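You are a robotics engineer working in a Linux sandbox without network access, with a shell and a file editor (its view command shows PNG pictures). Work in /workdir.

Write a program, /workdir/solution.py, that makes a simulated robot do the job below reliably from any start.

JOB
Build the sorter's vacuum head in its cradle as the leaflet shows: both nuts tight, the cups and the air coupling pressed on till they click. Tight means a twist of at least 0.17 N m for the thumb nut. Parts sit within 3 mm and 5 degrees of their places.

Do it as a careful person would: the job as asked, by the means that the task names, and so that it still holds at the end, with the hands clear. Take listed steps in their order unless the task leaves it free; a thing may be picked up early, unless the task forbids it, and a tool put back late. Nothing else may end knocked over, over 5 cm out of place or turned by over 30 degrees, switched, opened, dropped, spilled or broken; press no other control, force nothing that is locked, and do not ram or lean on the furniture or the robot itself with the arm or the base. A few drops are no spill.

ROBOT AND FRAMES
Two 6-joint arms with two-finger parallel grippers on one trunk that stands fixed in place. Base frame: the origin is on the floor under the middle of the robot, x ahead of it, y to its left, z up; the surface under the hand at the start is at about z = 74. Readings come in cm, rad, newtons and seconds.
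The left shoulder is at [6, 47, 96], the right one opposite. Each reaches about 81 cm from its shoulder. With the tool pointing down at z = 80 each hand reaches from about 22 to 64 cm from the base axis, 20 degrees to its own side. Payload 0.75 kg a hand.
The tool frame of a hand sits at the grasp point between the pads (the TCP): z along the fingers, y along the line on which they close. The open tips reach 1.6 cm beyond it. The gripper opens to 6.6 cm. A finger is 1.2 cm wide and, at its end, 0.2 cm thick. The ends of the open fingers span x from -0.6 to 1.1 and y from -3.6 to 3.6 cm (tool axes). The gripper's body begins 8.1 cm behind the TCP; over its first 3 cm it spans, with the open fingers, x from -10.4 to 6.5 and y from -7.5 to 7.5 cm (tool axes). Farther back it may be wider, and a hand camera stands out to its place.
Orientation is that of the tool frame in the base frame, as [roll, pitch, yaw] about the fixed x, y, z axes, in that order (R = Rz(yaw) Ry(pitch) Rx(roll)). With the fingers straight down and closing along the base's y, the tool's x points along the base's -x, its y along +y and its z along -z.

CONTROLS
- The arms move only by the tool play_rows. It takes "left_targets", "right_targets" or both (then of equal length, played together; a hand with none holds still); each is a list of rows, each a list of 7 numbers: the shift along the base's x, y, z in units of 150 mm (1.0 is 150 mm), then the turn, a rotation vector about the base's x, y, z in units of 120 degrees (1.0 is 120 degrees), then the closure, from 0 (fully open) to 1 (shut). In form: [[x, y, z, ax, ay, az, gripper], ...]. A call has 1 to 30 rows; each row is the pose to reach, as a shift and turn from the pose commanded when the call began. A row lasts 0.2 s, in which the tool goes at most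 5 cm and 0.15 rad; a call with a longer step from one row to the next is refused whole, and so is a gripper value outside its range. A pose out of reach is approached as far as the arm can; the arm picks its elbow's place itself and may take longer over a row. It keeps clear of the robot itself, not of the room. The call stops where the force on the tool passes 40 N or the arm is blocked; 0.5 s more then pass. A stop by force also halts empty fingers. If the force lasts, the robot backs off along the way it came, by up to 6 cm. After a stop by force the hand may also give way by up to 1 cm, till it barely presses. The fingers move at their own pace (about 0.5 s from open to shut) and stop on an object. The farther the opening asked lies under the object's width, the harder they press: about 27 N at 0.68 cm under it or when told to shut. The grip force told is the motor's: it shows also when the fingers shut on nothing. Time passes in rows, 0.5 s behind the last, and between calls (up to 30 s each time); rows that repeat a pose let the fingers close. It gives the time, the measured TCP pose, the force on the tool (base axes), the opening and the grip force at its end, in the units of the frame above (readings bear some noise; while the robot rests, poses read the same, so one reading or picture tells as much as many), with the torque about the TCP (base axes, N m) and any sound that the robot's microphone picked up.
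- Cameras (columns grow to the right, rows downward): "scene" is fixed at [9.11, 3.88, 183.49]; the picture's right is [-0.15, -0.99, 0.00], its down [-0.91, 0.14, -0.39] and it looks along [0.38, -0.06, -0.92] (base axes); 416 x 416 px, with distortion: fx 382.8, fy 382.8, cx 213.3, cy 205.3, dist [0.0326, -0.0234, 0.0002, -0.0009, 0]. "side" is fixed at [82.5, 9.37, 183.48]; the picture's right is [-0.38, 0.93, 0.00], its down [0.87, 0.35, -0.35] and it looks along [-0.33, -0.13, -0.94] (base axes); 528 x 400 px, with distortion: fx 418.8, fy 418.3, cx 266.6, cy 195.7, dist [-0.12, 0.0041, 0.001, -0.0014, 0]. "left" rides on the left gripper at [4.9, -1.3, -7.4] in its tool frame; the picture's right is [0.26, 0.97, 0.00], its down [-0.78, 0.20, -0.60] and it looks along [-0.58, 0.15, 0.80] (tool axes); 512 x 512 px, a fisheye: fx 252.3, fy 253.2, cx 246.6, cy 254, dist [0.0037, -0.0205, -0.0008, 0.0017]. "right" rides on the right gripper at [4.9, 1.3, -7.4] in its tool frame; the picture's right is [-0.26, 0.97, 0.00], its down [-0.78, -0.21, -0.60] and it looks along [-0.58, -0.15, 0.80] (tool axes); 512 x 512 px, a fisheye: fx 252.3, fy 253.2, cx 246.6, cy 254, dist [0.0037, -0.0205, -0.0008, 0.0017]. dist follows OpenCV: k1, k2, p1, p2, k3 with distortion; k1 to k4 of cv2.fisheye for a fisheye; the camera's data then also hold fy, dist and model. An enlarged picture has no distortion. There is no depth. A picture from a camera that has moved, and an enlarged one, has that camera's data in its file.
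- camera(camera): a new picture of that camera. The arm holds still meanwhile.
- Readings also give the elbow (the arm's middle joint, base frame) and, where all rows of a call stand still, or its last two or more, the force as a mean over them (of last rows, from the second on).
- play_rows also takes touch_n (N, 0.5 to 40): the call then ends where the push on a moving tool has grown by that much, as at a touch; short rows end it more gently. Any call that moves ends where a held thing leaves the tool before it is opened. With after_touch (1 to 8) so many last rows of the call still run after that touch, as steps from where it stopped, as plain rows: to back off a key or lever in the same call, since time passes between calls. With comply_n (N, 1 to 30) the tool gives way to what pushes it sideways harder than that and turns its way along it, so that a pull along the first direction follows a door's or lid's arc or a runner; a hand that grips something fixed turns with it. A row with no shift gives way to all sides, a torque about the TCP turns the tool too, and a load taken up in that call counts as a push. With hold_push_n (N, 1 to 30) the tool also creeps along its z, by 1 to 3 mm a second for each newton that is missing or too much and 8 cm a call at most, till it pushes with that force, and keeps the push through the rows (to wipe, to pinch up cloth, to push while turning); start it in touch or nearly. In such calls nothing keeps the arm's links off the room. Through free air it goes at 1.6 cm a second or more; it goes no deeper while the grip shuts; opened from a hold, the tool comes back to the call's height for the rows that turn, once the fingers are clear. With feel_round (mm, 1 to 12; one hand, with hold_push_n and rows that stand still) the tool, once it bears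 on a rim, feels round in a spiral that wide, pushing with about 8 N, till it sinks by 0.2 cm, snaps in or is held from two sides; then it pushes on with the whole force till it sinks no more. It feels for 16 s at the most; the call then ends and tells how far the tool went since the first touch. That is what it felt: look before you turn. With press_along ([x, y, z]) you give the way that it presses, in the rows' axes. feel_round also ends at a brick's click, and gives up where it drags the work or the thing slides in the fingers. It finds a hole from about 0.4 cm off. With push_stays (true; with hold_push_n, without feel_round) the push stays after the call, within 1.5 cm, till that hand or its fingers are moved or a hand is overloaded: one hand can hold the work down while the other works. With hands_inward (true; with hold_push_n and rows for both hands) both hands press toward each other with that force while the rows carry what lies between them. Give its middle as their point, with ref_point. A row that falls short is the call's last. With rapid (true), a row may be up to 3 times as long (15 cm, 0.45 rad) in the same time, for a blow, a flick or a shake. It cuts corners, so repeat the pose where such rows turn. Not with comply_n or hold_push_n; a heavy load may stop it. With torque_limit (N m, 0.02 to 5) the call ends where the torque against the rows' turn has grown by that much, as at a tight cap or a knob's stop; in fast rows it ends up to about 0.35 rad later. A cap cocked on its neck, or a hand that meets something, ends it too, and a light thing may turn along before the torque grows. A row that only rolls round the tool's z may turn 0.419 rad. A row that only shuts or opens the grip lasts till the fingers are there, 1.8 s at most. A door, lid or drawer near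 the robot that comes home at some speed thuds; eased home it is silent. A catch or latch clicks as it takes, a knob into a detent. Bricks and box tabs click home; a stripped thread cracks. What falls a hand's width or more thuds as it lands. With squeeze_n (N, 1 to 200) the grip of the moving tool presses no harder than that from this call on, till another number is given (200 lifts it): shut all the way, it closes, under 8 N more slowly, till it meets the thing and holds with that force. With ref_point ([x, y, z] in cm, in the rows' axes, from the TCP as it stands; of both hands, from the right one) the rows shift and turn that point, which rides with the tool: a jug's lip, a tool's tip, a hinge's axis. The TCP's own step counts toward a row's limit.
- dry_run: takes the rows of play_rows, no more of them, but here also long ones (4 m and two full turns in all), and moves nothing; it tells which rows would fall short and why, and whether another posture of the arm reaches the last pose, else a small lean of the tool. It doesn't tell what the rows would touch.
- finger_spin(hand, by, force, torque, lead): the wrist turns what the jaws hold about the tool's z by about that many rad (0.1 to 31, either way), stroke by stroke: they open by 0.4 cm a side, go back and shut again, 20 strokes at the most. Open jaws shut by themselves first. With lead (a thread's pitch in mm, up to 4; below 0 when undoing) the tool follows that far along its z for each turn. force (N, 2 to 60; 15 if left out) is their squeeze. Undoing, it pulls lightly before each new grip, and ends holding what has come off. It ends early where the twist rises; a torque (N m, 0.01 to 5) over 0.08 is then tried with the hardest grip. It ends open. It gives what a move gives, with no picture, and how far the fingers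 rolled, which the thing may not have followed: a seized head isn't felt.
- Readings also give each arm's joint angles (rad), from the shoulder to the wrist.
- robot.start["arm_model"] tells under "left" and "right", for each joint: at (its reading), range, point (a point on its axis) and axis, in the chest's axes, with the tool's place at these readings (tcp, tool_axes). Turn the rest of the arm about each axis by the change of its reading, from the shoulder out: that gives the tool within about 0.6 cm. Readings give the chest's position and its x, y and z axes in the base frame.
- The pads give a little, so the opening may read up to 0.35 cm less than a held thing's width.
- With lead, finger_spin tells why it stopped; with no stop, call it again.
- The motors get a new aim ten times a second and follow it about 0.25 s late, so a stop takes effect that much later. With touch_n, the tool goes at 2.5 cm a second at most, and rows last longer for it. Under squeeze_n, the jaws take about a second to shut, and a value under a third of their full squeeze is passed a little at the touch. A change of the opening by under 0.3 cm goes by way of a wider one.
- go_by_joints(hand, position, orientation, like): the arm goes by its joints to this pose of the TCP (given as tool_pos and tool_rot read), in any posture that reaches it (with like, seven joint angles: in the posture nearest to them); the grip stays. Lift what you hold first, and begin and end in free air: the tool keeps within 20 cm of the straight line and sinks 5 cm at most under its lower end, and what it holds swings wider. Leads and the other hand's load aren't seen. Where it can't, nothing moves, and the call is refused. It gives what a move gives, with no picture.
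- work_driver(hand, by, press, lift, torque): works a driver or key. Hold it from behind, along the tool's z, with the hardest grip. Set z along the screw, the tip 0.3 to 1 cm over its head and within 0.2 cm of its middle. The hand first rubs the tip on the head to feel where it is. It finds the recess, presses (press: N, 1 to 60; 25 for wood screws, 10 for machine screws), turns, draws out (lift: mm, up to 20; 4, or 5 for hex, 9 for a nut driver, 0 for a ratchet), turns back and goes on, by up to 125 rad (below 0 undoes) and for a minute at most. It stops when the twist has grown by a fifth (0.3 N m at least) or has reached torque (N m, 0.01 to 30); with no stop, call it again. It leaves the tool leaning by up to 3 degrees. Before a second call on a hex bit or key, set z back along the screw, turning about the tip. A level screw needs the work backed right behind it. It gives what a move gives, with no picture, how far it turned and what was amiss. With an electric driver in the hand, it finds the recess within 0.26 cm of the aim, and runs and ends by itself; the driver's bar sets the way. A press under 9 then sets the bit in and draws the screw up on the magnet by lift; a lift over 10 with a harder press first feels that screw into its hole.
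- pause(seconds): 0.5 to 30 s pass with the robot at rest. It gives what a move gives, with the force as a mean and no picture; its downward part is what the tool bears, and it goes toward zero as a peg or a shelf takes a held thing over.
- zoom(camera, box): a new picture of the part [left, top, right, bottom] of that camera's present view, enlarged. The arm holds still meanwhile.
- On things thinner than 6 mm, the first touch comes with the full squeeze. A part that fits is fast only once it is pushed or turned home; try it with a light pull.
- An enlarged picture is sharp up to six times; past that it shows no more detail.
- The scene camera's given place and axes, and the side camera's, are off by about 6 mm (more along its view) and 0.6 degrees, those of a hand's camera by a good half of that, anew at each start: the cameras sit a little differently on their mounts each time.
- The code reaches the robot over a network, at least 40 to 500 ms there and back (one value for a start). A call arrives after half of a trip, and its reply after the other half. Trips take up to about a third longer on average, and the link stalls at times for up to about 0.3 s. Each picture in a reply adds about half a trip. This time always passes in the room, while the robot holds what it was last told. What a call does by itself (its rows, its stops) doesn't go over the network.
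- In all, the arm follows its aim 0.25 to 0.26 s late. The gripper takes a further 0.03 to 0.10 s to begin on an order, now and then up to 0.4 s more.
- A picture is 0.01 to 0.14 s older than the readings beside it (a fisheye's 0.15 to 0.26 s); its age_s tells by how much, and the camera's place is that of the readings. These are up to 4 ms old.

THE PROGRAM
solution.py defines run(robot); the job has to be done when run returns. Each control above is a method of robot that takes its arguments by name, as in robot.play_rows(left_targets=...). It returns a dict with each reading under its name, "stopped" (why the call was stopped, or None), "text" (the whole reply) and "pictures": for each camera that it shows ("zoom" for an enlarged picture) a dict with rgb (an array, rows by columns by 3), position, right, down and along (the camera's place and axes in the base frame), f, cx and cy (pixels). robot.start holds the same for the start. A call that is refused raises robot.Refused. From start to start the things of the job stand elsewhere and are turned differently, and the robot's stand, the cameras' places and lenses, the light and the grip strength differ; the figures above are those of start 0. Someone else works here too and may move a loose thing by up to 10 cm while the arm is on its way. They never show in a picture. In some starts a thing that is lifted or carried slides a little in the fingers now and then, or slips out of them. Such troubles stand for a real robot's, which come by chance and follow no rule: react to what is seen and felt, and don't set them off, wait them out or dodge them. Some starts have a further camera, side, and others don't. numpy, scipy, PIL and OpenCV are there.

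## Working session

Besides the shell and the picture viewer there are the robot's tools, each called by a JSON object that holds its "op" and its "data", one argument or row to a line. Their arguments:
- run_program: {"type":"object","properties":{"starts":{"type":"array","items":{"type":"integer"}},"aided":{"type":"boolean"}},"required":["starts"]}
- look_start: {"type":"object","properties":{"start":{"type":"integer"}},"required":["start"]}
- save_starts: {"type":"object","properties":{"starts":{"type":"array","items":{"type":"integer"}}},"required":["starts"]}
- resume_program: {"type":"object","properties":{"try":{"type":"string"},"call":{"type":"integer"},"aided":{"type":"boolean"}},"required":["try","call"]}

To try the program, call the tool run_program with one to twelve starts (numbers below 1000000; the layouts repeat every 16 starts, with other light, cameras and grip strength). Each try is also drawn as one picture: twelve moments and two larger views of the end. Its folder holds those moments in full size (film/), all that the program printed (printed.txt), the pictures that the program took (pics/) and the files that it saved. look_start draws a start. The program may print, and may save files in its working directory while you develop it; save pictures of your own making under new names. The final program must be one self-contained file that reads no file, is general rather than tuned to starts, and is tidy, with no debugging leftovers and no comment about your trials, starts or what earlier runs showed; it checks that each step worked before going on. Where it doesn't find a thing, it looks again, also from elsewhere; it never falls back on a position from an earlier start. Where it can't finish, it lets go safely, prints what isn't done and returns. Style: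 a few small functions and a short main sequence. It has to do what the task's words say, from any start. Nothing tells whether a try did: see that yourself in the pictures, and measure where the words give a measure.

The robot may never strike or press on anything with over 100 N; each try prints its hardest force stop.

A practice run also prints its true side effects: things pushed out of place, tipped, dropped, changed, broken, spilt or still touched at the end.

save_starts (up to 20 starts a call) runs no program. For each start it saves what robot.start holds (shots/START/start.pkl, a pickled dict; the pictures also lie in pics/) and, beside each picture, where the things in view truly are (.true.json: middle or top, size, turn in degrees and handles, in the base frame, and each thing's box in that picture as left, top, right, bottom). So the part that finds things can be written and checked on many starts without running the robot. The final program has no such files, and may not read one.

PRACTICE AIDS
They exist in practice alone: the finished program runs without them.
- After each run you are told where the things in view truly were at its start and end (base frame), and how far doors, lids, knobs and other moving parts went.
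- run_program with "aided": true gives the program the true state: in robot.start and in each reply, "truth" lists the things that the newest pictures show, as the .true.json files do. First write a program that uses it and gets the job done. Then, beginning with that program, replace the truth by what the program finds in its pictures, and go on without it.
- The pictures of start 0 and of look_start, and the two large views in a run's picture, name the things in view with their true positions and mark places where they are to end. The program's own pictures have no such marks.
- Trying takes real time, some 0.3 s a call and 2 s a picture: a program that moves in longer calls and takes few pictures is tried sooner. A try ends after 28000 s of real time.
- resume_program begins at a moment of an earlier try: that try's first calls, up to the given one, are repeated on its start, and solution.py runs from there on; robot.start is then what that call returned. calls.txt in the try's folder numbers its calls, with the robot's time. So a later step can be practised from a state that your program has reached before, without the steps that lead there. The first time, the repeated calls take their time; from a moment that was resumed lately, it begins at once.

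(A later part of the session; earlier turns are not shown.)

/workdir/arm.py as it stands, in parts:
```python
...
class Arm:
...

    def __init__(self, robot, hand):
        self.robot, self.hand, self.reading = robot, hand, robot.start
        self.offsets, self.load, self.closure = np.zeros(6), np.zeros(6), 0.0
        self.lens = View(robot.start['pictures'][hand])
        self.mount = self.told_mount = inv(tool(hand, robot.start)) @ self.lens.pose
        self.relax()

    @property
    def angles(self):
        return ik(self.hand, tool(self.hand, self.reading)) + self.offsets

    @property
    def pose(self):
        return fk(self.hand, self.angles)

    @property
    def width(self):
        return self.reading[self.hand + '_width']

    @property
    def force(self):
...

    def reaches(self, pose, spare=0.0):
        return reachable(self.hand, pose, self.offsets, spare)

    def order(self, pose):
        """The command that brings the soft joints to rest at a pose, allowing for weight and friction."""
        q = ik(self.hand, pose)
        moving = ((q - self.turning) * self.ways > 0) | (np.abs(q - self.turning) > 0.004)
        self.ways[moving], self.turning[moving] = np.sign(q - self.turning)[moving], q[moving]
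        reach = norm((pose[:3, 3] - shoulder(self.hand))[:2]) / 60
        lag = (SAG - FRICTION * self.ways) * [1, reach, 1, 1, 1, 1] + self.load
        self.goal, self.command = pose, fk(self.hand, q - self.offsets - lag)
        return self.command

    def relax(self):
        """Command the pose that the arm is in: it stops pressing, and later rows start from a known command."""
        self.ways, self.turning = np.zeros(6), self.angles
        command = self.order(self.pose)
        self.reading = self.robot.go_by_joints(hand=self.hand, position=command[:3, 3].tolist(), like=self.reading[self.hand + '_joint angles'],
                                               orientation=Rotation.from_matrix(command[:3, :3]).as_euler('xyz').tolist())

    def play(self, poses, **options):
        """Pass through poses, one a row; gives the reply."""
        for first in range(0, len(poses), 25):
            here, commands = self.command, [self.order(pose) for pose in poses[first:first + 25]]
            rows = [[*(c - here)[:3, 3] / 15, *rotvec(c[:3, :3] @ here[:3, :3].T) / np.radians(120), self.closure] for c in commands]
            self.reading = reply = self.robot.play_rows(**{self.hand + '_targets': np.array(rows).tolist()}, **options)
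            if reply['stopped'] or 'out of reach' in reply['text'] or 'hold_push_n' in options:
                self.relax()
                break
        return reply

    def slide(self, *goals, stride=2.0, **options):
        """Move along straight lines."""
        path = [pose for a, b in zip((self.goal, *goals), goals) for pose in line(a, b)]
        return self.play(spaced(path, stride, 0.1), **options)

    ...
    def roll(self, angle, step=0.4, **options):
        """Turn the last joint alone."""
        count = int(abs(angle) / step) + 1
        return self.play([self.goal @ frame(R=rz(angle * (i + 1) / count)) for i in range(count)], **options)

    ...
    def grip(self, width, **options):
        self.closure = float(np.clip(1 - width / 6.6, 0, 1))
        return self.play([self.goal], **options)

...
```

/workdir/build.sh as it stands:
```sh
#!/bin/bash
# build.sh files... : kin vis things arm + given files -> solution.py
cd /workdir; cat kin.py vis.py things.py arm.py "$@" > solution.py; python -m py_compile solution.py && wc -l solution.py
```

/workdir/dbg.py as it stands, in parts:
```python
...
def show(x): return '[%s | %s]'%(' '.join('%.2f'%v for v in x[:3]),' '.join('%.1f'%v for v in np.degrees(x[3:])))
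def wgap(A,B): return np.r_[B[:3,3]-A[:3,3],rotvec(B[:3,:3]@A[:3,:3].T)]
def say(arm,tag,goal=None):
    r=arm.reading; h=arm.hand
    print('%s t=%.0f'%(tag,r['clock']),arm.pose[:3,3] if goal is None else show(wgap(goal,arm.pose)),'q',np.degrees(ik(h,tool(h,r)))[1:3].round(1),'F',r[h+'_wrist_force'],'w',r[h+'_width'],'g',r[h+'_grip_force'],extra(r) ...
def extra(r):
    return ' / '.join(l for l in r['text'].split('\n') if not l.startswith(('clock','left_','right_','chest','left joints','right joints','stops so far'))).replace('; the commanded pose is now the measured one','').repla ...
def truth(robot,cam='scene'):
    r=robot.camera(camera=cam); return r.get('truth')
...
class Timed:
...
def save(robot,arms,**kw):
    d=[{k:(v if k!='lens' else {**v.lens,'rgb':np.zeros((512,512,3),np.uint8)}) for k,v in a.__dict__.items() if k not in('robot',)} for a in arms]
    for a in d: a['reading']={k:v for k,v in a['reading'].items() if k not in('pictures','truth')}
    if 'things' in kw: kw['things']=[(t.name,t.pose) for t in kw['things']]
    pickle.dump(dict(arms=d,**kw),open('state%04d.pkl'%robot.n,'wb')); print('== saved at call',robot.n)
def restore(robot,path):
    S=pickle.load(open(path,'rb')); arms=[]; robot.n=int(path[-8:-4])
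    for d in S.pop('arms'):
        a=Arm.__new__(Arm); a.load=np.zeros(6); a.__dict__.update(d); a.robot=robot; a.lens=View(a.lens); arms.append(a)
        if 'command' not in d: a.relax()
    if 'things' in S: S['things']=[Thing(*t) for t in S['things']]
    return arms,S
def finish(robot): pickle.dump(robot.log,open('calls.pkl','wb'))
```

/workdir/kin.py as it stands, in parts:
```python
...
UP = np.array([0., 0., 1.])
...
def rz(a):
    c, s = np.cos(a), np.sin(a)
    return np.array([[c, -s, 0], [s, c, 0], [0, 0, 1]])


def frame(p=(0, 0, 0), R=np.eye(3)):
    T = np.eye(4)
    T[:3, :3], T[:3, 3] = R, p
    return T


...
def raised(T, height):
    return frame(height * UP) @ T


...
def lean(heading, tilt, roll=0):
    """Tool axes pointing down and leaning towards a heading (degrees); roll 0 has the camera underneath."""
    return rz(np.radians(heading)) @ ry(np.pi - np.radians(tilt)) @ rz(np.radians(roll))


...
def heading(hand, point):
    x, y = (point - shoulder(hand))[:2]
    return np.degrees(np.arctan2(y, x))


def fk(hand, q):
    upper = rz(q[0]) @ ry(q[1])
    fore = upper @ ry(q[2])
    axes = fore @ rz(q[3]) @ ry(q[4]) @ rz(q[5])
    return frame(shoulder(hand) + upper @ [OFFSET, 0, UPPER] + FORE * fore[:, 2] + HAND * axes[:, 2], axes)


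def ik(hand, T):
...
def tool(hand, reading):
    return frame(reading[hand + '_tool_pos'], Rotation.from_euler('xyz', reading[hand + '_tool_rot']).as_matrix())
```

{"op": "resume_program", "data": {
  "try": "runs/013_start0",
  "call": 243,
  "aided": true
}}

```text
start 0: the program ran to its end; ended at 575 s after 80 calls; force stops 0; side effects: none; picture: runs/016_start0/film.png
truly, at the start (base frame, cm): manifold block middle [41.1, 28.8, 76.4], turned -159.0 degrees; brass stem middle [63.0, -23.0, 77.3], turned -90.0 degrees; brass stem middle [63.0, -27.5, 77.3], turned -90.0 degrees; brass stem middle [63.0, -32.0, 77.3], turned -90.0 degrees; brass stem middle [63.0, -36.5, 77.3], turned -90.0 degrees; keeper plate middle [63.0, 33.0, 75.8], turned -90.0 degrees; suction cup middle [48.9, -31.8, 75.3], turned -180.0 degrees; suction cup middle [42.6, -8.8, 75.3], turned -57.0 degrees; suction cup middle [68.4, -46.1, 75.3], turned 12.0 degrees; suction cup middle [57.4, -23.7, 75.3], turned 107.0 degrees; thumb nut middle [72.1, -34.2, 75.1], turned 6.0 degrees; thumb nut middle [50.8, 10.0, 75.1], turned 170.0 degrees; air coupling middle [43.0, -30.0, 76.1], turned 42.0 degrees
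truly, at the end (base frame, cm): manifold block middle [59.0, -0.1, 77.6], turned -90.0 degrees; brass stem middle [57.0, 2.2, 78.9], turned -34.0 degrees; brass stem middle [57.0, -7.0, 78.9], turned -48.0 degrees; brass stem middle [57.0, 6.8, 78.9], turned -37.0 degrees; brass stem middle [57.0, -2.4, 78.9], turned -88.0 degrees; keeper plate middle [57.0, 0.0, 78.0], turned -90.0 degrees; suction cup middle [48.9, -31.8, 75.3], turned -180.0 degrees; suction cup middle [42.6, -8.8, 75.3], turned -57.0 degrees; suction cup middle [68.4, -46.1, 75.3], turned 12.0 degrees; suction cup middle [57.4, -23.7, 75.3], turned 107.0 degrees; thumb nut middle [72.1, -34.2, 75.1], turned 6.0 degrees; thumb nut middle [57.1, 11.7, 79.5], turned 139.0 degrees; air coupling middle [61.4, -0.1, 78.8], turned 97.0 degrees; leaflet middle [84.3, 0.7, 87.3], turned -81.0 degrees
4, 0.1] w 3.57 g 0.2 
shut t=515 [0.21 -0.02 0.49 | -0.1 -0.3 0.3] q [60.7 37.7] F [4.2, -1.7, 1.3] w 2.56 g 8.0 
turned t=519 [-0.05 -0.16 0.38 | -0.2 -0.0 0.2] q [60.5 38.4] F [-12.9, 8.4, -0.4] w 2.35 g 10.3 
  twist 0.070 -0.016 roll 1.29 None [([56.9, 11.8, 79.8], 2, -131.0)]
back t=522 [0.06 -0.21 0.43 | -0.2 -0.4 -0.5] q [60.5 38.2] F [4.0, -4.0, 0.5] w 3.55 g 0.0 
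shut t=524 [-0.14 -0.07 0.08 | -0.0 -0.0 -0.1] q [60.3 39.3] F [3.8, -3.2, 0.1] w 2.46 g 8.2 
turned t=528 [0.02 0.06 0.14 | -0.1 0.2 0.3] q [60.7 38.5] F [-8.3, 4.8, -3.4] w 2.34 g 9.4 
  twist -0.016 -0.059 roll 1.30 None [([56.9, 11.8, 79.7], 2, 95.0)]
back t=531 [0.16 0.01 0.36 | -0.2 -0.3 -0.0] q [60.6 38.3] F [6.9, -5.6, 1.1] w 3.64 g 0.1 
shut t=533 [0.08 0.01 0.24 | -0.2 -0.2 -0.1] q [60.4 38.8] F [10.5, -7.8, 3.6] w 2.55 g 8.1 
turned t=536 [-0.01 -0.16 0.18 | -0.3 -0.0 0.4] q [60.7 38.4] F [5.1, -3.1, 0.4] w 2.35 g 9.7 
  twist 0.073 -0.046 roll 1.29 None [([57.0, 11.8, 79.7], 2, -41.0)]
back t=540 [-0.04 -0.06 -0.05 | 0.0 -0.2 -0.5] q [60.5 39.1] F [10.0, -6.5, -1.2] w 3.55 g 0.0 
shut t=542 [-0.02 -0.09 0.21 | -0.1 -0.1 -0.2] q [60.5 38.8] F [10.6, -7.3, 3.7] w 2.52 g 8.4 
turned t=545 [0.10 0.10 0.19 | -0.2 -0.2 0.6] q [60.3 39.2] F [10.5, -6.3, 1.9] w 2.38 g 10.3 
  twist 0.007 -0.049 roll 1.29 None [([57.0, 11.8, 79.6], 1, -176.0)]
back t=548 [0.26 -0.05 0.69 | -0.2 -0.5 -0.4] q [60.5 37.8] F [-5.9, 4.2, 0.7] w 3.58 g 0.0 
shut t=550 [0.22 0.03 0.52 | -0.2 -0.5 0.1] q [60.3 38.6] F [2.0, -0.9, 1.7] w 2.55 g 7.4 
turned t=554 [0.03 -0.26 0.47 | -0.5 -0.3 0.5] q [60.4 38.4] F [2.2, -2.1, 0.4] w 2.42 g 10.0 
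  twist 0.001 -0.077 roll 1.29 None [([57.1, 11.7, 79.6], 0, 48.0)]
back t=558 [0.09 -0.20 0.51 | -0.2 -0.5 -0.4] q [60.4 38.3] F [5.4, -3.2, 0.3] w 3.61 g 0.2 
shut t=559 [0.01 -0.11 0.39 | -0.1 -0.1 -0.1] q [60.5 38.3] F [-0.7, 0.5, -0.4] w 2.56 g 8.0 
turned t=563 [0.12 -0.07 0.58 | -0.2 -0.1 0.3] q [60.6 37.7] F [3.9, -2.5, 2.1] w 2.37 g 9.9 
  twist 0.038 0.007 roll 1.30 None [([57.1, 11.7, 79.5], 0, -85.0)]
back t=566 [0.16 -0.07 0.50 | -0.1 -0.3 -0.2] q [60.6 37.9] F [-9.0, 5.7, -0.8] w 3.57 g 0.0 
shut t=568 [0.12 -0.08 0.39 | -0.1 -0.3 -0.0] q [60.6 38.1] F [-5.0, 3.9, 0.5] w 2.55 g 8.5 
turned t=572 [0.12 -0.17 0.44 | -0.2 -0.1 0.6] q [60.9 37.4] F [8.3, -4.7, 1.3] w 2.38 g 10.8 
  twist -0.060 -0.049 roll 1.29 None [([57.1, 11.7, 79.5], 0, 139.0)]
back t=575 [0.00 -0.08 -0.01 | -0.0 -0.2 -0.3] q [60.7 38.7] F [-0.7, 1.1, -1.5] w 3.58 g 0.1 
== saved at call 323
```

```bash
cd /workdir; cut -c1-220 runs/016_start0/printed.txt | head -40
```

```text
relaxed t=444 [0.60 -0.33 0.52 | -0.7 -0.7 -1.2] q [61.9 35.4] F [-14.0, 7.8, -3.2] w 2.22 g 26.9 
[([57.1, 11.8, 80.0], 0, 122.0)]
open t=446 [0.58 -0.30 0.05 | -0.8 -0.9 -1.2] q [61.7 36.8] F [10.3, -6.3, -0.6] w 3.83 g 0.0 
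up t=448 [-0.03 0.07 -0.33 | 0.3 0.3 -0.1] q [60.  36.7] F [7.7, -3.5, -3.5] w 3.83 g 0.1 
low t=449 [-0.10 0.08 -0.21 | 0.3 0.0 -0.2] q [60.6 39.3] F [0.8, -0.9, 2.7] w 3.83 g 0.1 
[([57.1, 11.8, 80.0], 0, 122.0)]
back t=451 [-0.22 0.15 -0.61 | 0.5 0.5 -0.4] q [61.  39.3] F [-4.5, 3.5, 1.3] w 3.83 g 0.0 
shut t=454 [-0.15 -0.17 -0.60 | 0.1 0.1 -0.1] q [61.1 39. ] F [10.5, -6.9, 4.8] w 2.23 g 8.3 
turned t=456 [-0.15 -0.17 -0.66 | -17.2 12.1 132.4] q [61.1 39.2] F [9.6, -6.4, 2.2] w 2.21 g 8.4 
  twist -0.012 0.087 roll -1.04 stopped in row 4 (left hand): the torque grew by the amount asked; the commanded pose is now the measured one [([56.9, 11.9, 80.0], 1, 104.0)]
back t=460 [0.20 -0.16 0.29 | -0.2 -0.4 -0.1] q [61.  37.6] F [0.6, 0.2, -0.9] w 3.61 g 0.1 
shut t=462 [0.15 -0.06 0.19 | -0.2 -0.2 -0.0] q [60.9 37.9] F [6.5, -5.0, 2.3] w 2.37 g 7.7 
turned t=465 [0.08 -0.08 0.12 | -0.1 -0.1 0.2] q [60.9 38.1] F [13.8, -8.3, 0.8] w 2.34 g 8.9 
  twist 0.027 -0.054 roll 1.30 None [([57.0, 11.8, 79.9], 0, -40.0)]
back t=469 [-0.07 0.01 -0.20 | 0.2 0.1 -0.4] q [60.8 38.7] F [11.5, -7.4, -2.0] w 3.63 g 0.0 
shut t=470 [-0.14 -0.06 -0.13 | 0.1 0.2 -0.2] q [60.8 38.7] F [3.6, -3.1, -0.6] w 2.42 g 7.8 
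turned t=474 [0.05 0.12 0.21 | 0.1 0.2 0.6] q [60.8 38.1] F [-10.6, 6.6, -2.9] w 2.29 g 8.7 
  twist 0.039 -0.065 roll 1.29 None [([56.9, 11.8, 80.4], 2, -174.0)]
back t=478 [0.16 -0.04 0.32 | -0.0 -0.2 -0.1] q [60.8 37.8] F [-8.0, 5.8, -0.9] w 3.6 g 0.1 
shut t=479 [0.16 -0.07 0.32 | -0.2 -0.2 -0.0] q [60.8 37.9] F [9.1, -6.0, 2.4] w 2.52 g 7.9 
turned t=483 [0.09 -0.04 0.33 | -0.0 0.1 0.2] q [60.9 37.7] F [-10.0, 5.9, -3.1] w 2.35 g 9.9 
  twist 0.039 -0.080 roll 1.30 None [([57.0, 11.8, 79.9], 1, 49.0)]
back t=486 [0.21 -0.14 0.51 | -0.3 -0.5 -0.1] q [60.7 37.8] F [-7.4, 4.8, 0.3] w 3.55 g 0.0 
== saved at call 273
shut t=488 [0.23 -0.09 0.51 | -0.1 -0.3 -0.1] q [60.9 37.3] F [-0.7, 0.8, 2.0] w 2.56 g 8.2 
turned t=492 [-0.03 -0.10 0.20 | -0.2 0.0 0.6] q [60.6 38.6] F [0.4, -1.0, 0.3] w 2.33 g 9.3 
  twist 0.035 -0.065 roll 1.29 None [([56.9, 11.7, 79.9], 2, -85.0)]
back t=495 [0.24 -0.25 0.87 | -0.4 -0.6 -0.4] q [60.6 37.3] F [-9.2, 5.8, 0.0] w 3.61 g 0.1 
shut t=497 [0.19 -0.05 0.71 | -0.2 -0.2 0.0] q [60.6 37.4] F [-9.4, 6.8, 0.9] w 2.53 g 7.5 
turned t=500 [0.06 -0.16 0.30 | -0.4 -0.2 0.5] q [60.6 38.3] F [3.2, -1.9, -0.1] w 2.37 g 10.1 
  twist -0.025 -0.065 roll 1.29 None [([57.0, 11.7, 79.8], 1, 139.0)]
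back t=504 [-0.04 -0.06 0.10 | 0.1 -0.1 -0.2] q [60.6 38.7] F [-5.5, 3.2, -1.9] w 3.57 g 0.0 
shut t=506 [0.04 -0.16 0.35 | -0.2 -0.2 -0.0] q [60.6 38.1] F [-2.2, 0.7, -0.3] w 2.5 g 8.1 
turned t=510 [0.09 -0.01 0.24 | -0.2 -0.0 0.3] q [60.7 38.2] F [-9.7, 5.9, 0.6] w 2.37 g 10.0 
  twist 0.036 -0.039 roll 1.30 None [([57.0, 11.7, 79.8], 0, 5.0)]
back t=513 [0.14 -0.05 0.31 | -0.1 -0.3 -0.3] q [60.7 38.1] F [0.4, -0.4, 0.1] w 3.57 g 0.2 
shut t=515 [0.21 -0.02 0.49 | -0.1 -0.3 0.3] q [60.7 37.7] F [4.2, -1.7, 1.3] w 2.56 g 8.0 
turned t=519 [-0.05 -0.16 0.38 | -0.2 -0.0 0.2] q [60.5 38.4] F [-12.9, 8.4, -0.4] w 2.35 g 10.3 
  twist 0.070 -0.016 roll 1.29 None [([56.9, 11.8, 79.8], 2, -131.0)]
back t=522 [0.06 -0.21 0.43 | -0.2 -0.4 -0.5] q [60.5 38.2] F [4.0, -4.0, 0.5] w 3.55 g 0.0 
```

```bash
cd /workdir && cat > x7.py <<'E'
def nuts(robot): return [(t['centre'],t['tilt'],t['yaw']) for t in truth(robot,'side') if 'nut' in t['name'] and abs(t['centre'][0]-57)<3]
def twist(arm,r=None): return float(np.array((r or arm.reading)[arm.hand+'_moment'])@arm.pose[:3,2])
def lagged(arm): return 10.4*(ik(arm.hand,arm.command)[5]-ik(arm.hand,tool(arm.hand,arm.reading))[5])
def run(robot):
    robot=Timed(robot)
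    arms,S=restore(robot,'/workdir/runs/016_start0/state0323.pkl'); left,right=arms; things=S['things']; block=things[1]; part=things[12]
    try:
      for i,n in enumerate((10,10,10,10,10,15,20,200)):
        left.grip(0,squeeze_n=n); say(left,'shut %d'%n,left.goal)
        for k in range(3):
            r=left.roll(2.6/3,0.2); print('  twist %.3f lag %.3f roll %.2f g %.1f'%(twist(left,r),lagged(left),left.angles[5],r['left_grip_force']),extra(r),nuts(robot) if k!=1 else '')
        left.grip(3.6)
        left.roll(-1.3-ik('left',left.goal)[5]); say(left,'back',left.goal)
      print(nuts(robot))
      save(robot,arms,things=things)
    finally: finish(robot)
E
./build.sh dbg.py job0.py x7.py
```

```text
733 solution.py
```

{"op": "resume_program", "data": {
  "try": "runs/016_start0",
  "call": 323,
  "aided": true
}}

```text
start 0: the program ran to its end; ended at 668 s after 68 calls; force stops 1, the hardest at 49 N; side effects: vac nut is still touched; picture: runs/017_start0/film.png
truly, at the start (base frame, cm): manifold block middle [41.1, 28.8, 76.4], turned -159.0 degrees; brass stem middle [63.0, -23.0, 77.3], turned -90.0 degrees; brass stem middle [63.0, -27.5, 77.3], turned -90.0 degrees; brass stem middle [63.0, -32.0, 77.3], turned -90.0 degrees; brass stem middle [63.0, -36.5, 77.3], turned -90.0 degrees; keeper plate middle [63.0, 33.0, 75.8], turned -90.0 degrees; suction cup middle [48.9, -31.8, 75.3], turned -180.0 degrees; suction cup middle [42.6, -8.8, 75.3], turned -57.0 degrees; suction cup middle [68.4, -46.1, 75.3], turned 12.0 degrees; suction cup middle [57.4, -23.7, 75.3], turned 107.0 degrees; thumb nut middle [72.1, -34.2, 75.1], turned 6.0 degrees; thumb nut middle [50.8, 10.0, 75.1], turned 170.0 degrees; air coupling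 middle [43.0, -30.0, 76.1], turned 42.0 degrees
truly, at the end (base frame, cm): manifold block middle [59.1, -0.1, 77.6], turned -90.0 degrees; brass stem middle [57.1, 2.2, 78.9], turned -34.0 degrees; brass stem middle [57.1, -7.0, 78.9], turned -47.0 degrees; brass stem middle [57.1, 6.8, 78.9], turned -27.0 degrees; brass stem middle [57.1, -2.4, 78.9], turned -85.0 degrees; keeper plate middle [57.0, -0.1, 78.0], turned -90.0 degrees; suction cup middle [48.9, -31.8, 75.3], turned -180.0 degrees; suction cup middle [42.6, -8.8, 75.3], turned -57.0 degrees; suction cup middle [68.4, -46.1, 75.3], turned 12.0 degrees; suction cup middle [57.4, -23.7, 75.3], turned 107.0 degrees; thumb nut middle [72.1, -34.2, 75.1], turned 6.0 degrees; thumb nut middle [57.1, 11.7, 79.4], turned 104.0 degrees; air coupling middle [61.5, -0.1, 78.8], turned 98.0 degrees; leaflet middle [84.3, 0.7, 87.3], turned -81.0 degrees
 w 3.58 g 0.1 
shut 10 t=600 [-0.01 -0.11 0.24 | -0.1 -0.1 -0.2] q [60.5 38.6] F [-1.4, 1.0, 0.5] w 2.5 g 8.1 
  twist -0.069 lag 0.102 roll -0.44 g 8.0  [([57.1, 11.8, 79.4], 0, -168.0)]
  twist -0.033 lag 0.108 roll 0.42 g 8.5  
  twist -0.037 lag 0.055 roll 1.30 g 9.8  [([57.0, 11.7, 79.4], 1, 120.0)]
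back t=609 [0.22 -0.09 0.50 | -0.2 -0.5 -0.2] q [60.6 38. ] F [5.5, -4.4, 0.1] w 3.55 g 0.1 
shut 10 t=611 [0.18 -0.05 0.29 | -0.2 -0.4 0.0] q [60.6 38.3] F [4.6, -2.1, 0.9] w 2.53 g 8.3 
  twist -0.127 lag 0.163 roll -0.45 g 8.2  [([57.1, 11.7, 79.4], 0, 118.0)]
  twist -0.266 lag 0.295 roll 0.41 g 10.6  
  twist -0.142 lag 0.217 roll 1.28 g 10.8  [([57.1, 11.7, 79.4], 0, 112.0)]
back t=621 [0.12 -0.10 0.23 | -0.2 -0.3 -0.2] q [60.8 38.1] F [8.7, -6.1, 0.0] w 3.55 g 0.1 
shut 10 t=623 [0.10 -0.10 0.48 | -0.2 -0.2 -0.0] q [60.5 38.1] F [-0.9, 0.4, 3.4] w 2.38 g 8.0 
  twist -0.213 lag 0.235 roll -0.45 g 8.2  [([57.1, 11.7, 79.4], 0, 111.0)]
  twist -0.116 lag 0.235 roll 0.41 g 7.5  
  twist 0.011 lag 0.061 roll 1.30 g 10.3  [([57.1, 11.7, 79.4], 0, 100.0)]
back t=632 [0.00 -0.19 0.43 | -0.2 -0.4 -0.4] q [60.3 38.7] F [-3.8, 1.9, -1.2] w 3.6 g 0.0 
shut 15 t=634 [-0.04 -0.08 0.25 | -0.1 -0.1 -0.2] q [60.4 38.8] F [-8.3, 4.4, 0.8] w 2.46 g 12.4 
  twist -0.292 lag 0.349 roll -0.46 g 12.6  [([57.1, 11.7, 79.4], 0, 99.0)]
  twist -0.261 lag 0.322 roll 0.40 g 15.0  
  twist -0.046 lag 0.077 roll 1.29 g 0.1  [([57.1, 11.7, 79.4], 0, 97.0)]
back t=644 [0.13 -0.26 0.56 | -0.3 -0.5 -0.5] q [60.6 37.9] F [7.2, -3.9, 1.1] w 3.6 g 0.1 
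shut 20 t=645 [0.15 -0.05 0.41 | -0.1 -0.3 -0.5] q [60.6 38. ] F [0.5, -0.7, 1.7] w 2.44 g 16.1 
  twist -0.296 lag 0.304 roll -0.46 g 14.8  [([57.1, 11.7, 79.4], 0, 97.0)]
  twist -0.043 lag 0.028 roll 0.43 g 15.9  
  twist -0.031 lag -0.021 roll 1.26 g 21.3 stopped in row 5 (left hand): the held thing left the tool [([57.1, 11.7, 79.4], 0, 97.0)]
back t=656 [-1.12 -1.46 -0.06 | -0.2 0.3 -2.0] q [60.  39.3] F [1.9, -4.7, 1.1] w 3.61 g 0.3 
shut 200 t=657 [-1.03 -1.88 0.17 | -0.8 -0.2 -2.0] q [60.  38.9] F [10.2, -12.9, 2.3] w 2.26 g 27.1 
  twist -0.076 lag 0.140 roll -0.44 g 27.1  [([57.1, 11.8, 79.4], 0, 104.0)]
  twist 0.028 lag 0.044 roll 0.12 g 20.2 stopped in row 5 (left hand): the held thing left the tool 
  twist -0.009 lag 0.026 roll 0.99 g 20.0  [([57.1, 11.7, 79.4], 0, 104.0)]
back t=668 [-0.13 -0.30 0.10 | -0.2 -0.1 -0.6] q [59.2 40.4] F [-1.1, -0.8, -0.1] w 3.58 g 0.1 
[([57.1, 11.7, 79.4], 0, 104.0)]
== saved at call 391
```

```bash
cd /workdir; cut -c1-200 runs/017_start0/printed.txt | head -24
```

```text
shut 10 t=577 [-0.10 -0.07 -0.12 | -0.0 0.1 -0.3] q [60.7 38.9] F [9.2, -7.1, -0.1] w 2.48 g 7.9 
  twist 0.014 lag 0.025 roll -0.43 g 8.0  [([57.1, 11.8, 79.5], 0, 101.0)]
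  twist -0.099 lag 0.149 roll 0.42 g 8.5  
  twist -0.041 lag 0.105 roll 1.29 g 10.2  [([56.9, 11.8, 79.5], 1, 5.0)]
back t=586 [0.13 0.04 0.18 | -0.1 -0.2 -0.3] q [60.6 38.5] F [-7.5, 4.9, 0.1] w 3.57 g 0.0 
shut 10 t=588 [0.16 0.03 0.37 | -0.2 -0.2 0.1] q [60.5 38.3] F [7.5, -4.6, 6.3] w 2.55 g 8.2 
  twist -0.025 lag 0.032 roll -0.43 g 7.6  [([57.0, 11.8, 79.4], 0, -42.0)]
  twist -0.043 lag 0.099 roll 0.43 g 8.0  
  twist -0.049 lag 0.111 roll 1.29 g 9.5  [([57.0, 11.8, 79.5], 1, -131.0)]
back t=597 [0.00 -0.16 0.23 | -0.2 -0.2 -0.3] q [60.6 38.4] F [6.6, -4.8, 0.1] w 3.58 g 0.1 
shut 10 t=600 [-0.01 -0.11 0.24 | -0.1 -0.1 -0.2] q [60.5 38.6] F [-1.4, 1.0, 0.5] w 2.5 g 8.1 
  twist -0.069 lag 0.102 roll -0.44 g 8.0  [([57.1, 11.8, 79.4], 0, -168.0)]
  twist -0.033 lag 0.108 roll 0.42 g 8.5  
  twist -0.037 lag 0.055 roll 1.30 g 9.8  [([57.0, 11.7, 79.4], 1, 120.0)]
back t=609 [0.22 -0.09 0.50 | -0.2 -0.5 -0.2] q [60.6 38. ] F [5.5, -4.4, 0.1] w 3.55 g 0.1 
shut 10 t=611 [0.18 -0.05 0.29 | -0.2 -0.4 0.0] q [60.6 38.3] F [4.6, -2.1, 0.9] w 2.53 g 8.3 
  twist -0.127 lag 0.163 roll -0.45 g 8.2  [([57.1, 11.7, 79.4], 0, 118.0)]
  twist -0.266 lag 0.295 roll 0.41 g 10.6  
  twist -0.142 lag 0.217 roll 1.28 g 10.8  [([57.1, 11.7, 79.4], 0, 112.0)]
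back t=621 [0.12 -0.10 0.23 | -0.2 -0.3 -0.2] q [60.8 38.1] F [8.7, -6.1, 0.0] w 3.55 g 0.1 
shut 10 t=623 [0.10 -0.10 0.48 | -0.2 -0.2 -0.0] q [60.5 38.1] F [-0.9, 0.4, 3.4] w 2.38 g 8.0 
  twist -0.213 lag 0.235 roll -0.45 g 8.2  [([57.1, 11.7, 79.4], 0, 111.0)]
  twist -0.116 lag 0.235 roll 0.41 g 7.5  
  twist 0.011 lag 0.061 roll 1.30 g 10.3  [([57.1, 11.7, 79.4], 0, 100.0)]
```

```bash
cd /workdir && python - <<'E'
s=open('arm.py').read()
s=s.replace('''    def play(self, poses, **options):
        """Pass through poses, one a row; gives the reply."""
        for first in range(0, len(poses), 25):
            here, commands = self.command, [self.order(pose) for pose in poses[first:first + 25]]
''','''    def play(self, poses, bear=0.0, **options):
        """Pass through poses, one a row, with the command lower by bear; gives the reply."""
        for first in range(0, len(poses), 25):
            commands = [raised(self.order(pose), -bear) for pose in poses[first:first + 25]]
            here, self.command = self.command, commands[-1]
''')
s=s.replace('''        self.goal, self.command = pose, fk(self.hand, q - self.offsets - lag)
        return self.command
''','''        self.goal = pose
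        return fk(self.hand, q - self.offsets - lag)
''')
s=s.replace("        command = self.order(self.pose)\n","        self.command = command = self.order(self.pose)\n")
s=s.replace('''    def reaches(self''','''    @property
    def twist(self):
        """The torque of the last joint, from how far it lags behind its command."""
        return WRIST_STIFFNESS * (ik(self.hand, self.command) + self.offsets - self.angles)[5]

    def reaches(self''')
s=s.replace("/ 1000\n","/ 1000\nWRIST_STIFFNESS = 10.4\n",1)
open('arm.py','w').write(s)
E
cat > x7.py <<'E'
def nuts(robot): return [(t['centre'],t['tilt'],t['yaw']) for t in truth(robot,'side') if 'nut' in t['name'] and abs(t['centre'][0]-57)<3]
def run(robot):
    robot=Timed(robot)
    arms,S=restore(robot,'/workdir/runs/013_start0/state0243.pkl'); left,right=arms; things=S['things']; block=things[1]; part=things[12]
    try:
      at=part.at+1.3*UP
      def pose(r): return frame(at,lean(heading('left',at),9,0)@rz(r))@frame((0,0,-0.9))
      def centre(r):
        left.grip(3.4); left.slide(raised(pose(ik('left',left.goal)[5]),1)); left.roll(r-ik('left',left.goal)[5]); left.slide(pose(r)); say(left,'centred',left.goal)
      centre(-2.2)
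      for i in range(14):
        left.grip(0,squeeze_n=12); say(left,'shut',left.goal)
        r=left.roll(4.4,0.3,bear=0.7,torque_limit=0.18); say(left,'turned',pose(2.2)); print('  twist %.3f roll %.2f'%(left.twist,left.angles[5]),r['stopped'],nuts(robot))
        if r['stopped']:
            centre(-0.4); left.grip(0,squeeze_n=200); say(left,'hard',left.goal)
            for k in range(14):
                r=left.roll(0.06); print('    twist %.3f roll %.2f'%(left.twist,left.angles[5]),show(wgap(left.goal,left.pose)),extra(r),nuts(robot))
                if left.twist>.6: break
                if k==5 and left.twist<.15: break
            if left.twist>.3: break
            centre(-2.2)
        else:
            left.grip(3.4); left.roll(-4.4); say(left,'back',left.goal)
      left.relax(); left.grip(3.4); left.slide(raised(left.goal,4)); print(nuts(robot))
      save(robot,arms,things=things)
    finally: finish(robot)
E
./build.sh dbg.py job0.py x7.py
```

```text
750 solution.py
```

{"op": "resume_program", "data": {
  "try": "runs/013_start0",
  "call": 243,
  "aided": true
}}

```text
start 0: the program crashed; ended at 453 s after 8 calls; force stops 0; side effects: vac nut is still touched; picture: runs/018_start0/film.png
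truly, at the start (base frame, cm): manifold block middle [41.1, 28.8, 76.4], turned -159.0 degrees; brass stem middle [63.0, -23.0, 77.3], turned -90.0 degrees; brass stem middle [63.0, -27.5, 77.3], turned -90.0 degrees; brass stem middle [63.0, -32.0, 77.3], turned -90.0 degrees; brass stem middle [63.0, -36.5, 77.3], turned -90.0 degrees; keeper plate middle [63.0, 33.0, 75.8], turned -90.0 degrees; suction cup middle [48.9, -31.8, 75.3], turned -180.0 degrees; suction cup middle [42.6, -8.8, 75.3], turned -57.0 degrees; suction cup middle [68.4, -46.1, 75.3], turned 12.0 degrees; suction cup middle [57.4, -23.7, 75.3], turned 107.0 degrees; thumb nut middle [72.1, -34.2, 75.1], turned 6.0 degrees; thumb nut middle [50.8, 10.0, 75.1], turned 170.0 degrees; air coupling middle [43.0, -30.0, 76.1], turned 42.0 degrees
truly, at the end (base frame, cm): manifold block middle [58.9, 0.0, 77.6], turned -90.0 degrees; brass stem middle [56.9, 2.3, 78.9], turned -35.0 degrees; brass stem middle [56.9, -6.9, 78.9], turned -49.0 degrees; brass stem middle [56.9, 6.9, 78.9], turned -38.0 degrees; brass stem middle [56.9, -2.3, 78.9], turned -89.0 degrees; keeper plate middle [57.0, 0.0, 78.1], turned -90.0 degrees; suction cup middle [48.9, -31.8, 75.3], turned -180.0 degrees; suction cup middle [42.6, -8.8, 75.3], turned -57.0 degrees; suction cup middle [68.4, -46.1, 75.3], turned 12.0 degrees; suction cup middle [57.4, -23.7, 75.3], turned 107.0 degrees; thumb nut middle [72.1, -34.2, 75.1], turned 6.0 degrees; thumb nut middle [56.9, 11.8, 80.0], turned 123.0 degrees; air coupling middle [61.3, 0.0, 78.8], turned 98.0 degrees; leaflet middle [84.3, 0.7, 87.3], turned -81.0 degrees
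centred t=450 [0.05 -0.03 -0.13 | -0.0 -0.2 0.0] q [60.9 38.9] F [2.5, -1.1, 2.3] w 3.42 g 0.2 
shut t=452 [0.09 0.07 -0.31 | 0.0 -0.1 0.2] q [61.1 38.9] F [1.8, -0.5, 2.3] w 2.23 g 10.5 
Traceback (most recent call last):
  File "solution.py", line 737, in run
    r=left.roll(4.4,0.3,bear=0.7,torque_limit=0.18); say(left,'turned',pose(2.2)); print('  twist %.3f roll %.2f'%(left.twist,left.angles[5]),r['stopped'],nuts(robot))
  File "solution.py", line 513, in roll
    return self.play([self.goal @ frame(R=rz(angle * (i + 1) / count)) for i in range(count)], **options)
           ~~~~~~~~~^^^^^^^^^^^^^^^^^^^^^^^^^^^^^^^^^^^^^^^^^^^^^^^^^^^^^^^^^^^^^^^^^^^^^^^^^^^^^^^^^^^^^
  File "solution.py", line 493, in play
    self.reading = reply = self.robot.play_rows(**{self.hand + '_targets': np.array(rows).tolist()}, **options)
                           ~~~~~~~~~~~~~~~~~~~~^^^^^^^^^^^^^^^^^^^^^^^^^^^^^^^^^^^^^^^^^^^^^^^^^^^^^^^^^^^^^^^^
  File "solution.py", line 648, in g
    t=time.time(); out=f(**kw); a=s.t.setdefault(k,[0,0]); a[0]+=1; a[1]+=time.time()-t; s.n+=1
                       ~^^^^^^
Refused: row 1 steps farther than a row can; nothing moved
```

```bash
cd /workdir; grep -v "^back\|^shut" runs/018_start0/printed.txt | cut -c1-170 | head -40
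```

```text
centred t=450 [0.05 -0.03 -0.13 | -0.0 -0.2 0.0] q [60.9 38.9] F [2.5, -1.1, 2.3] w 3.42 g 0.2 
Traceback (most recent call last):
  File "solution.py", line 737, in run
    r=left.roll(4.4,0.3,bear=0.7,torque_limit=0.18); say(left,'turned',pose(2.2)); print('  twist %.3f roll %.2f'%(left.twist,left.angles[5]),r['stopped'],nuts(robot))
  File "solution.py", line 513, in roll
    return self.play([self.goal @ frame(R=rz(angle * (i + 1) / count)) for i in range(count)], **options)
           ~~~~~~~~~^^^^^^^^^^^^^^^^^^^^^^^^^^^^^^^^^^^^^^^^^^^^^^^^^^^^^^^^^^^^^^^^^^^^^^^^^^^^^^^^^^^^^
  File "solution.py", line 493, in play
    self.reading = reply = self.robot.play_rows(**{self.hand + '_targets': np.array(rows).tolist()}, **options)
                           ~~~~~~~~~~~~~~~~~~~~^^^^^^^^^^^^^^^^^^^^^^^^^^^^^^^^^^^^^^^^^^^^^^^^^^^^^^^^^^^^^^^^
  File "solution.py", line 648, in g
    t=time.time(); out=f(**kw); a=s.t.setdefault(k,[0,0]); a[0]+=1; a[1]+=time.time()-t; s.n+=1
                       ~^^^^^^
Refused: row 1 steps farther than a row can; nothing moved
```

```bash
cd /workdir && sed -i 's|rz(angle \* (i + 1) / count)) for i in range(count)\]|rz(a)) for a in np.linspace(0, angle, count + 1)]|' arm.py && grep -n "linspace(0, angle" arm.py && ./build.sh dbg.py job0.py x7.py
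```

```text
110:        return self.play([self.goal @ frame(R=rz(a)) for a in np.linspace(0, angle, count + 1)], **options)
750 solution.py
```

{"op": "resume_program", "data": {
  "try": "runs/013_start0",
  "call": 243,
  "aided": true
}}

```text
start 0: the program ran to its end; ended at 829 s after 376 calls; force stops 0; side effects: none; picture: runs/019_start0/film.png
truly, at the start (base frame, cm): manifold block middle [41.1, 28.8, 76.4], turned -159.0 degrees; brass stem middle [63.0, -23.0, 77.3], turned -90.0 degrees; brass stem middle [63.0, -27.5, 77.3], turned -90.0 degrees; brass stem middle [63.0, -32.0, 77.3], turned -90.0 degrees; brass stem middle [63.0, -36.5, 77.3], turned -90.0 degrees; keeper plate middle [63.0, 33.0, 75.8], turned -90.0 degrees; suction cup middle [48.9, -31.8, 75.3], turned -180.0 degrees; suction cup middle [42.6, -8.8, 75.3], turned -57.0 degrees; suction cup middle [68.4, -46.1, 75.3], turned 12.0 degrees; suction cup middle [57.4, -23.7, 75.3], turned 107.0 degrees; thumb nut middle [72.1, -34.2, 75.1], turned 6.0 degrees; thumb nut middle [50.8, 10.0, 75.1], turned 170.0 degrees; air coupling middle [43.0, -30.0, 76.1], turned 42.0 degrees
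truly, at the end (base frame, cm): manifold block middle [58.9, -0.1, 77.6], turned -90.0 degrees; brass stem middle [56.9, 2.3, 78.9], turned -34.0 degrees; brass stem middle [56.9, -6.9, 78.9], turned -58.0 degrees; brass stem middle [56.9, 6.8, 78.9], turned -34.0 degrees; brass stem middle [56.9, -2.3, 78.9], turned -101.0 degrees; keeper plate middle [56.9, -0.1, 78.0], turned -90.0 degrees; suction cup middle [48.9, -31.8, 75.3], turned -180.0 degrees; suction cup middle [42.6, -8.8, 75.3], turned -57.0 degrees; suction cup middle [68.4, -46.1, 75.3], turned 12.0 degrees; suction cup middle [57.4, -23.7, 75.3], turned 107.0 degrees; thumb nut middle [72.1, -34.2, 75.1], turned 6.0 degrees; thumb nut middle [56.9, 11.8, 79.7], turned 138.0 degrees; air coupling middle [61.3, -0.1, 78.8], turned 98.0 degrees; leaflet middle [84.3, 0.7, 87.3], turned -81.0 degrees
1 
shut t=777 [0.09 -0.00 -0.47 | 0.1 0.1 0.4] q [61.7 38. ] F [-8.7, 6.2, 0.3] w 2.33 g 10.2 
turned t=780 [-0.04 -0.41 -0.47 | 19.0 -13.7 -146.9] q [61.7 38.1] F [-11.3, 5.7, -1.8] w 2.19 g 10.3 
  twist 0.026 roll -1.49 stopped in row 5 (left hand): the torque grew by the amount asked; the commanded pose is now the measured one [([57.0, 11.7, 79.7], 0, -149.0)]
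centred t=785 [0.02 0.14 -0.04 | 0.1 -0.0 -0.2] q [60.6 39.3] F [0.9, -1.0, 3.1] w 3.38 g 0.1 
hard t=786 [-0.05 -0.01 -0.14 | 0.2 0.1 -0.4] q [61.1 38.6] F [-11.3, 6.3, 1.9] w 2.38 g 27.0 
    twist 0.062 roll -0.34 [-0.04 -0.01 -0.17 | 0.0 0.2 0.2]  [([56.9, 11.8, 79.7], 0, -154.0)]
    twist 0.060 roll -0.28 [-0.02 0.00 -0.18 | -0.1 0.2 0.3]  [([56.9, 11.8, 79.7], 0, -158.0)]
    twist 0.069 roll -0.22 [-0.02 -0.00 -0.18 | -0.0 0.1 0.3]  [([56.9, 11.8, 79.7], 0, -161.0)]
    twist 0.125 roll -0.17 [-0.02 0.00 -0.18 | -0.0 0.2 0.6]  [([56.9, 11.8, 79.7], 0, -164.0)]
    twist 0.106 roll -0.11 [-0.03 0.01 -0.20 | -0.0 0.1 0.5]  [([56.9, 11.8, 79.7], 0, -168.0)]
    twist 0.045 roll -0.04 [-0.02 0.02 -0.22 | -0.0 -0.1 0.1]  [([56.9, 11.8, 79.7], 0, -172.0)]
centred t=801 [0.14 -0.01 -0.18 | 0.1 -0.2 0.1] q [61.3 38.2] F [0.1, 1.0, 2.5] w 3.38 g 0.0 
shut t=802 [0.11 0.01 -0.51 | 0.2 0.2 0.2] q [61.9 37.6] F [8.7, -5.4, 8.4] w 2.34 g 10.7 
turned t=805 [-0.02 -0.38 -0.47 | 19.4 -13.9 -149.8] q [61.7 38. ] F [-12.0, 7.4, -3.1] w 2.19 g 10.7 
  twist 0.084 roll -1.44 stopped in row 5 (left hand): the torque grew by the amount asked; the commanded pose is now the measured one [([57.0, 11.8, 79.7], 0, 163.0)]
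centred t=810 [0.02 0.02 -0.49 | 0.2 0.0 0.1] q [61.4 38.6] F [-6.6, 4.5, 2.1] w 3.39 g 0.1 
hard t=811 [-0.02 -0.12 -0.47 | 0.3 0.0 -0.3] q [61.6 38.1] F [-11.4, 6.7, 2.3] w 2.33 g 27.1 
    twist 0.125 roll -0.35 [-0.02 -0.12 -0.47 | 0.2 0.1 0.4]  [([57.0, 11.7, 79.7], 0, 156.0)]
    twist 0.129 roll -0.29 [-0.02 -0.11 -0.47 | 0.1 0.2 0.5]  [([57.0, 11.7, 79.7], 0, 153.0)]
    twist 0.089 roll -0.23 [-0.01 -0.10 -0.49 | 0.0 0.0 0.3]  [([57.0, 11.7, 79.7], 0, 149.0)]
    twist 0.051 roll -0.16 [-0.02 -0.09 -0.49 | -0.1 0.1 0.1]  [([57.0, 11.7, 79.7], 0, 145.0)]
    twist 0.098 roll -0.11 [-0.03 -0.07 -0.49 | -0.1 0.1 0.4]  [([57.0, 11.7, 79.7], 0, 141.0)]
    twist 0.117 roll -0.05 [-0.08 -0.03 -0.52 | 0.2 0.1 0.4]  [([56.9, 11.8, 79.7], 0, 138.0)]
centred t=825 [-0.11 0.06 -0.42 | 0.1 -0.1 0.0] q [60.6 40. ] F [-3.8, 3.0, 2.3] w 3.39 g 0.0 
[([56.9, 11.8, 79.7], 0, 138.0)]
== saved at call 619
```

```bash
cd /workdir; grep -v "^back\|^shut" runs/019_start0/printed.txt | cut -c1-170 | head -24
```

```text
centred t=451 [0.01 -0.00 -0.23 | 0.1 0.0 0.1] q [61.1 38.6] F [0.5, -0.8, 2.9] w 3.42 g 0.1 
turned t=460 [-0.16 -0.42 -0.47 | 20.1 -14.3 -151.9] q [60.9 39.5] F [-9.5, 6.1, -2.6] w 2.1 g 10.9 
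  twist 0.028 roll -1.40 stopped in row 5 (left hand): the torque grew by the amount asked; the commanded pose is now the measured one [([56.9, 11.8, 80.0], 0, 70.0)]
centred t=465 [0.03 0.14 -0.22 | 0.1 0.2 0.1] q [61.  38.8] F [1.6, -0.9, 2.6] w 3.4 g 0.1 
hard t=466 [-0.03 -0.04 -0.33 | -0.1 -0.1 -0.1] q [60.9 39.4] F [8.7, -5.2, 6.5] w 2.21 g 27.1 
    twist 0.125 roll -0.35 [-0.04 -0.04 -0.33 | -0.2 0.0 0.6]  [([56.9, 11.8, 80.0], 0, 65.0)]
    twist 0.156 roll -0.29 [-0.06 -0.03 -0.33 | -0.3 0.2 0.8]  [([56.9, 11.8, 80.0], 0, 62.0)]
    twist 0.108 roll -0.23 [-0.05 -0.02 -0.34 | -0.3 0.3 0.6]  [([56.9, 11.8, 80.0], 0, 58.0)]
    twist 0.167 roll -0.17 [-0.05 -0.02 -0.35 | -0.3 0.2 0.9]  [([56.9, 11.8, 80.0], 0, 55.0)]
    twist 0.091 roll -0.11 [-0.07 -0.01 -0.34 | -0.1 0.3 0.4]  [([56.9, 11.8, 80.0], 1, 51.0)]
    twist 0.095 roll -0.05 [-0.04 0.00 -0.37 | -0.2 0.3 0.5]  [([56.9, 11.8, 80.0], 0, 47.0)]
centred t=480 [-0.12 0.14 -0.27 | 0.2 0.3 0.4] q [60.8 39.3] F [-5.7, 3.9, 1.2] w 3.38 g 0.0 
turned t=485 [0.08 -0.03 -0.51 | -15.8 10.7 116.3] q [60.8 39.8] F [-9.3, 6.2, -3.4] w 2.08 g 10.1 
  twist -0.001 roll 0.15 stopped in row 10 (left hand): the torque grew by the amount asked; the commanded pose is now the measured one [([57.0, 11.8, 79.9], 0, -66.0)]
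centred t=490 [0.06 0.07 -0.15 | 0.1 0.1 0.2] q [61.1 38.6] F [1.6, -1.3, 2.2] w 3.38 g 0.1 
hard t=491 [-0.05 -0.10 -0.18 | -0.1 0.1 0.1] q [61.  38.7] F [-6.6, 3.9, 2.9] w 2.31 g 26.8 
    twist 0.093 roll -0.35 [-0.04 -0.09 -0.20 | -0.1 0.1 0.3]  [([57.0, 11.8, 79.9], 0, -70.0)]
    twist 0.057 roll -0.28 [-0.03 -0.08 -0.21 | -0.2 0.1 0.2]  [([57.0, 11.8, 79.9], 0, -74.0)]
    twist 0.092 roll -0.23 [-0.04 -0.08 -0.21 | -0.1 0.3 0.4]  [([57.0, 11.8, 79.9], 0, -78.0)]
    twist 0.057 roll -0.16 [-0.03 -0.07 -0.22 | -0.1 0.2 0.2]  [([57.0, 11.8, 79.9], 0, -81.0)]
    twist 0.015 roll -0.10 [0.01 -0.06 -0.25 | -0.2 0.1 0.0]  [([57.0, 11.8, 79.9], 0, -86.0)]
    twist 0.042 roll -0.04 [0.01 -0.05 -0.26 | -0.3 0.0 0.2]  [([57.0, 11.8, 79.9], 0, -89.0)]
centred t=505 [-0.10 0.06 -0.48 | 0.4 0.6 0.4] q [61.7 38. ] F [-11.1, 7.3, 1.8] w 3.39 g 0.1 
turned t=514 [-1.14 -1.55 -0.74 | 18.8 -14.2 -153.9] q [61.7 38.5] F [0.9, -1.2, 0.4] w 1.08 g 1.0 
```

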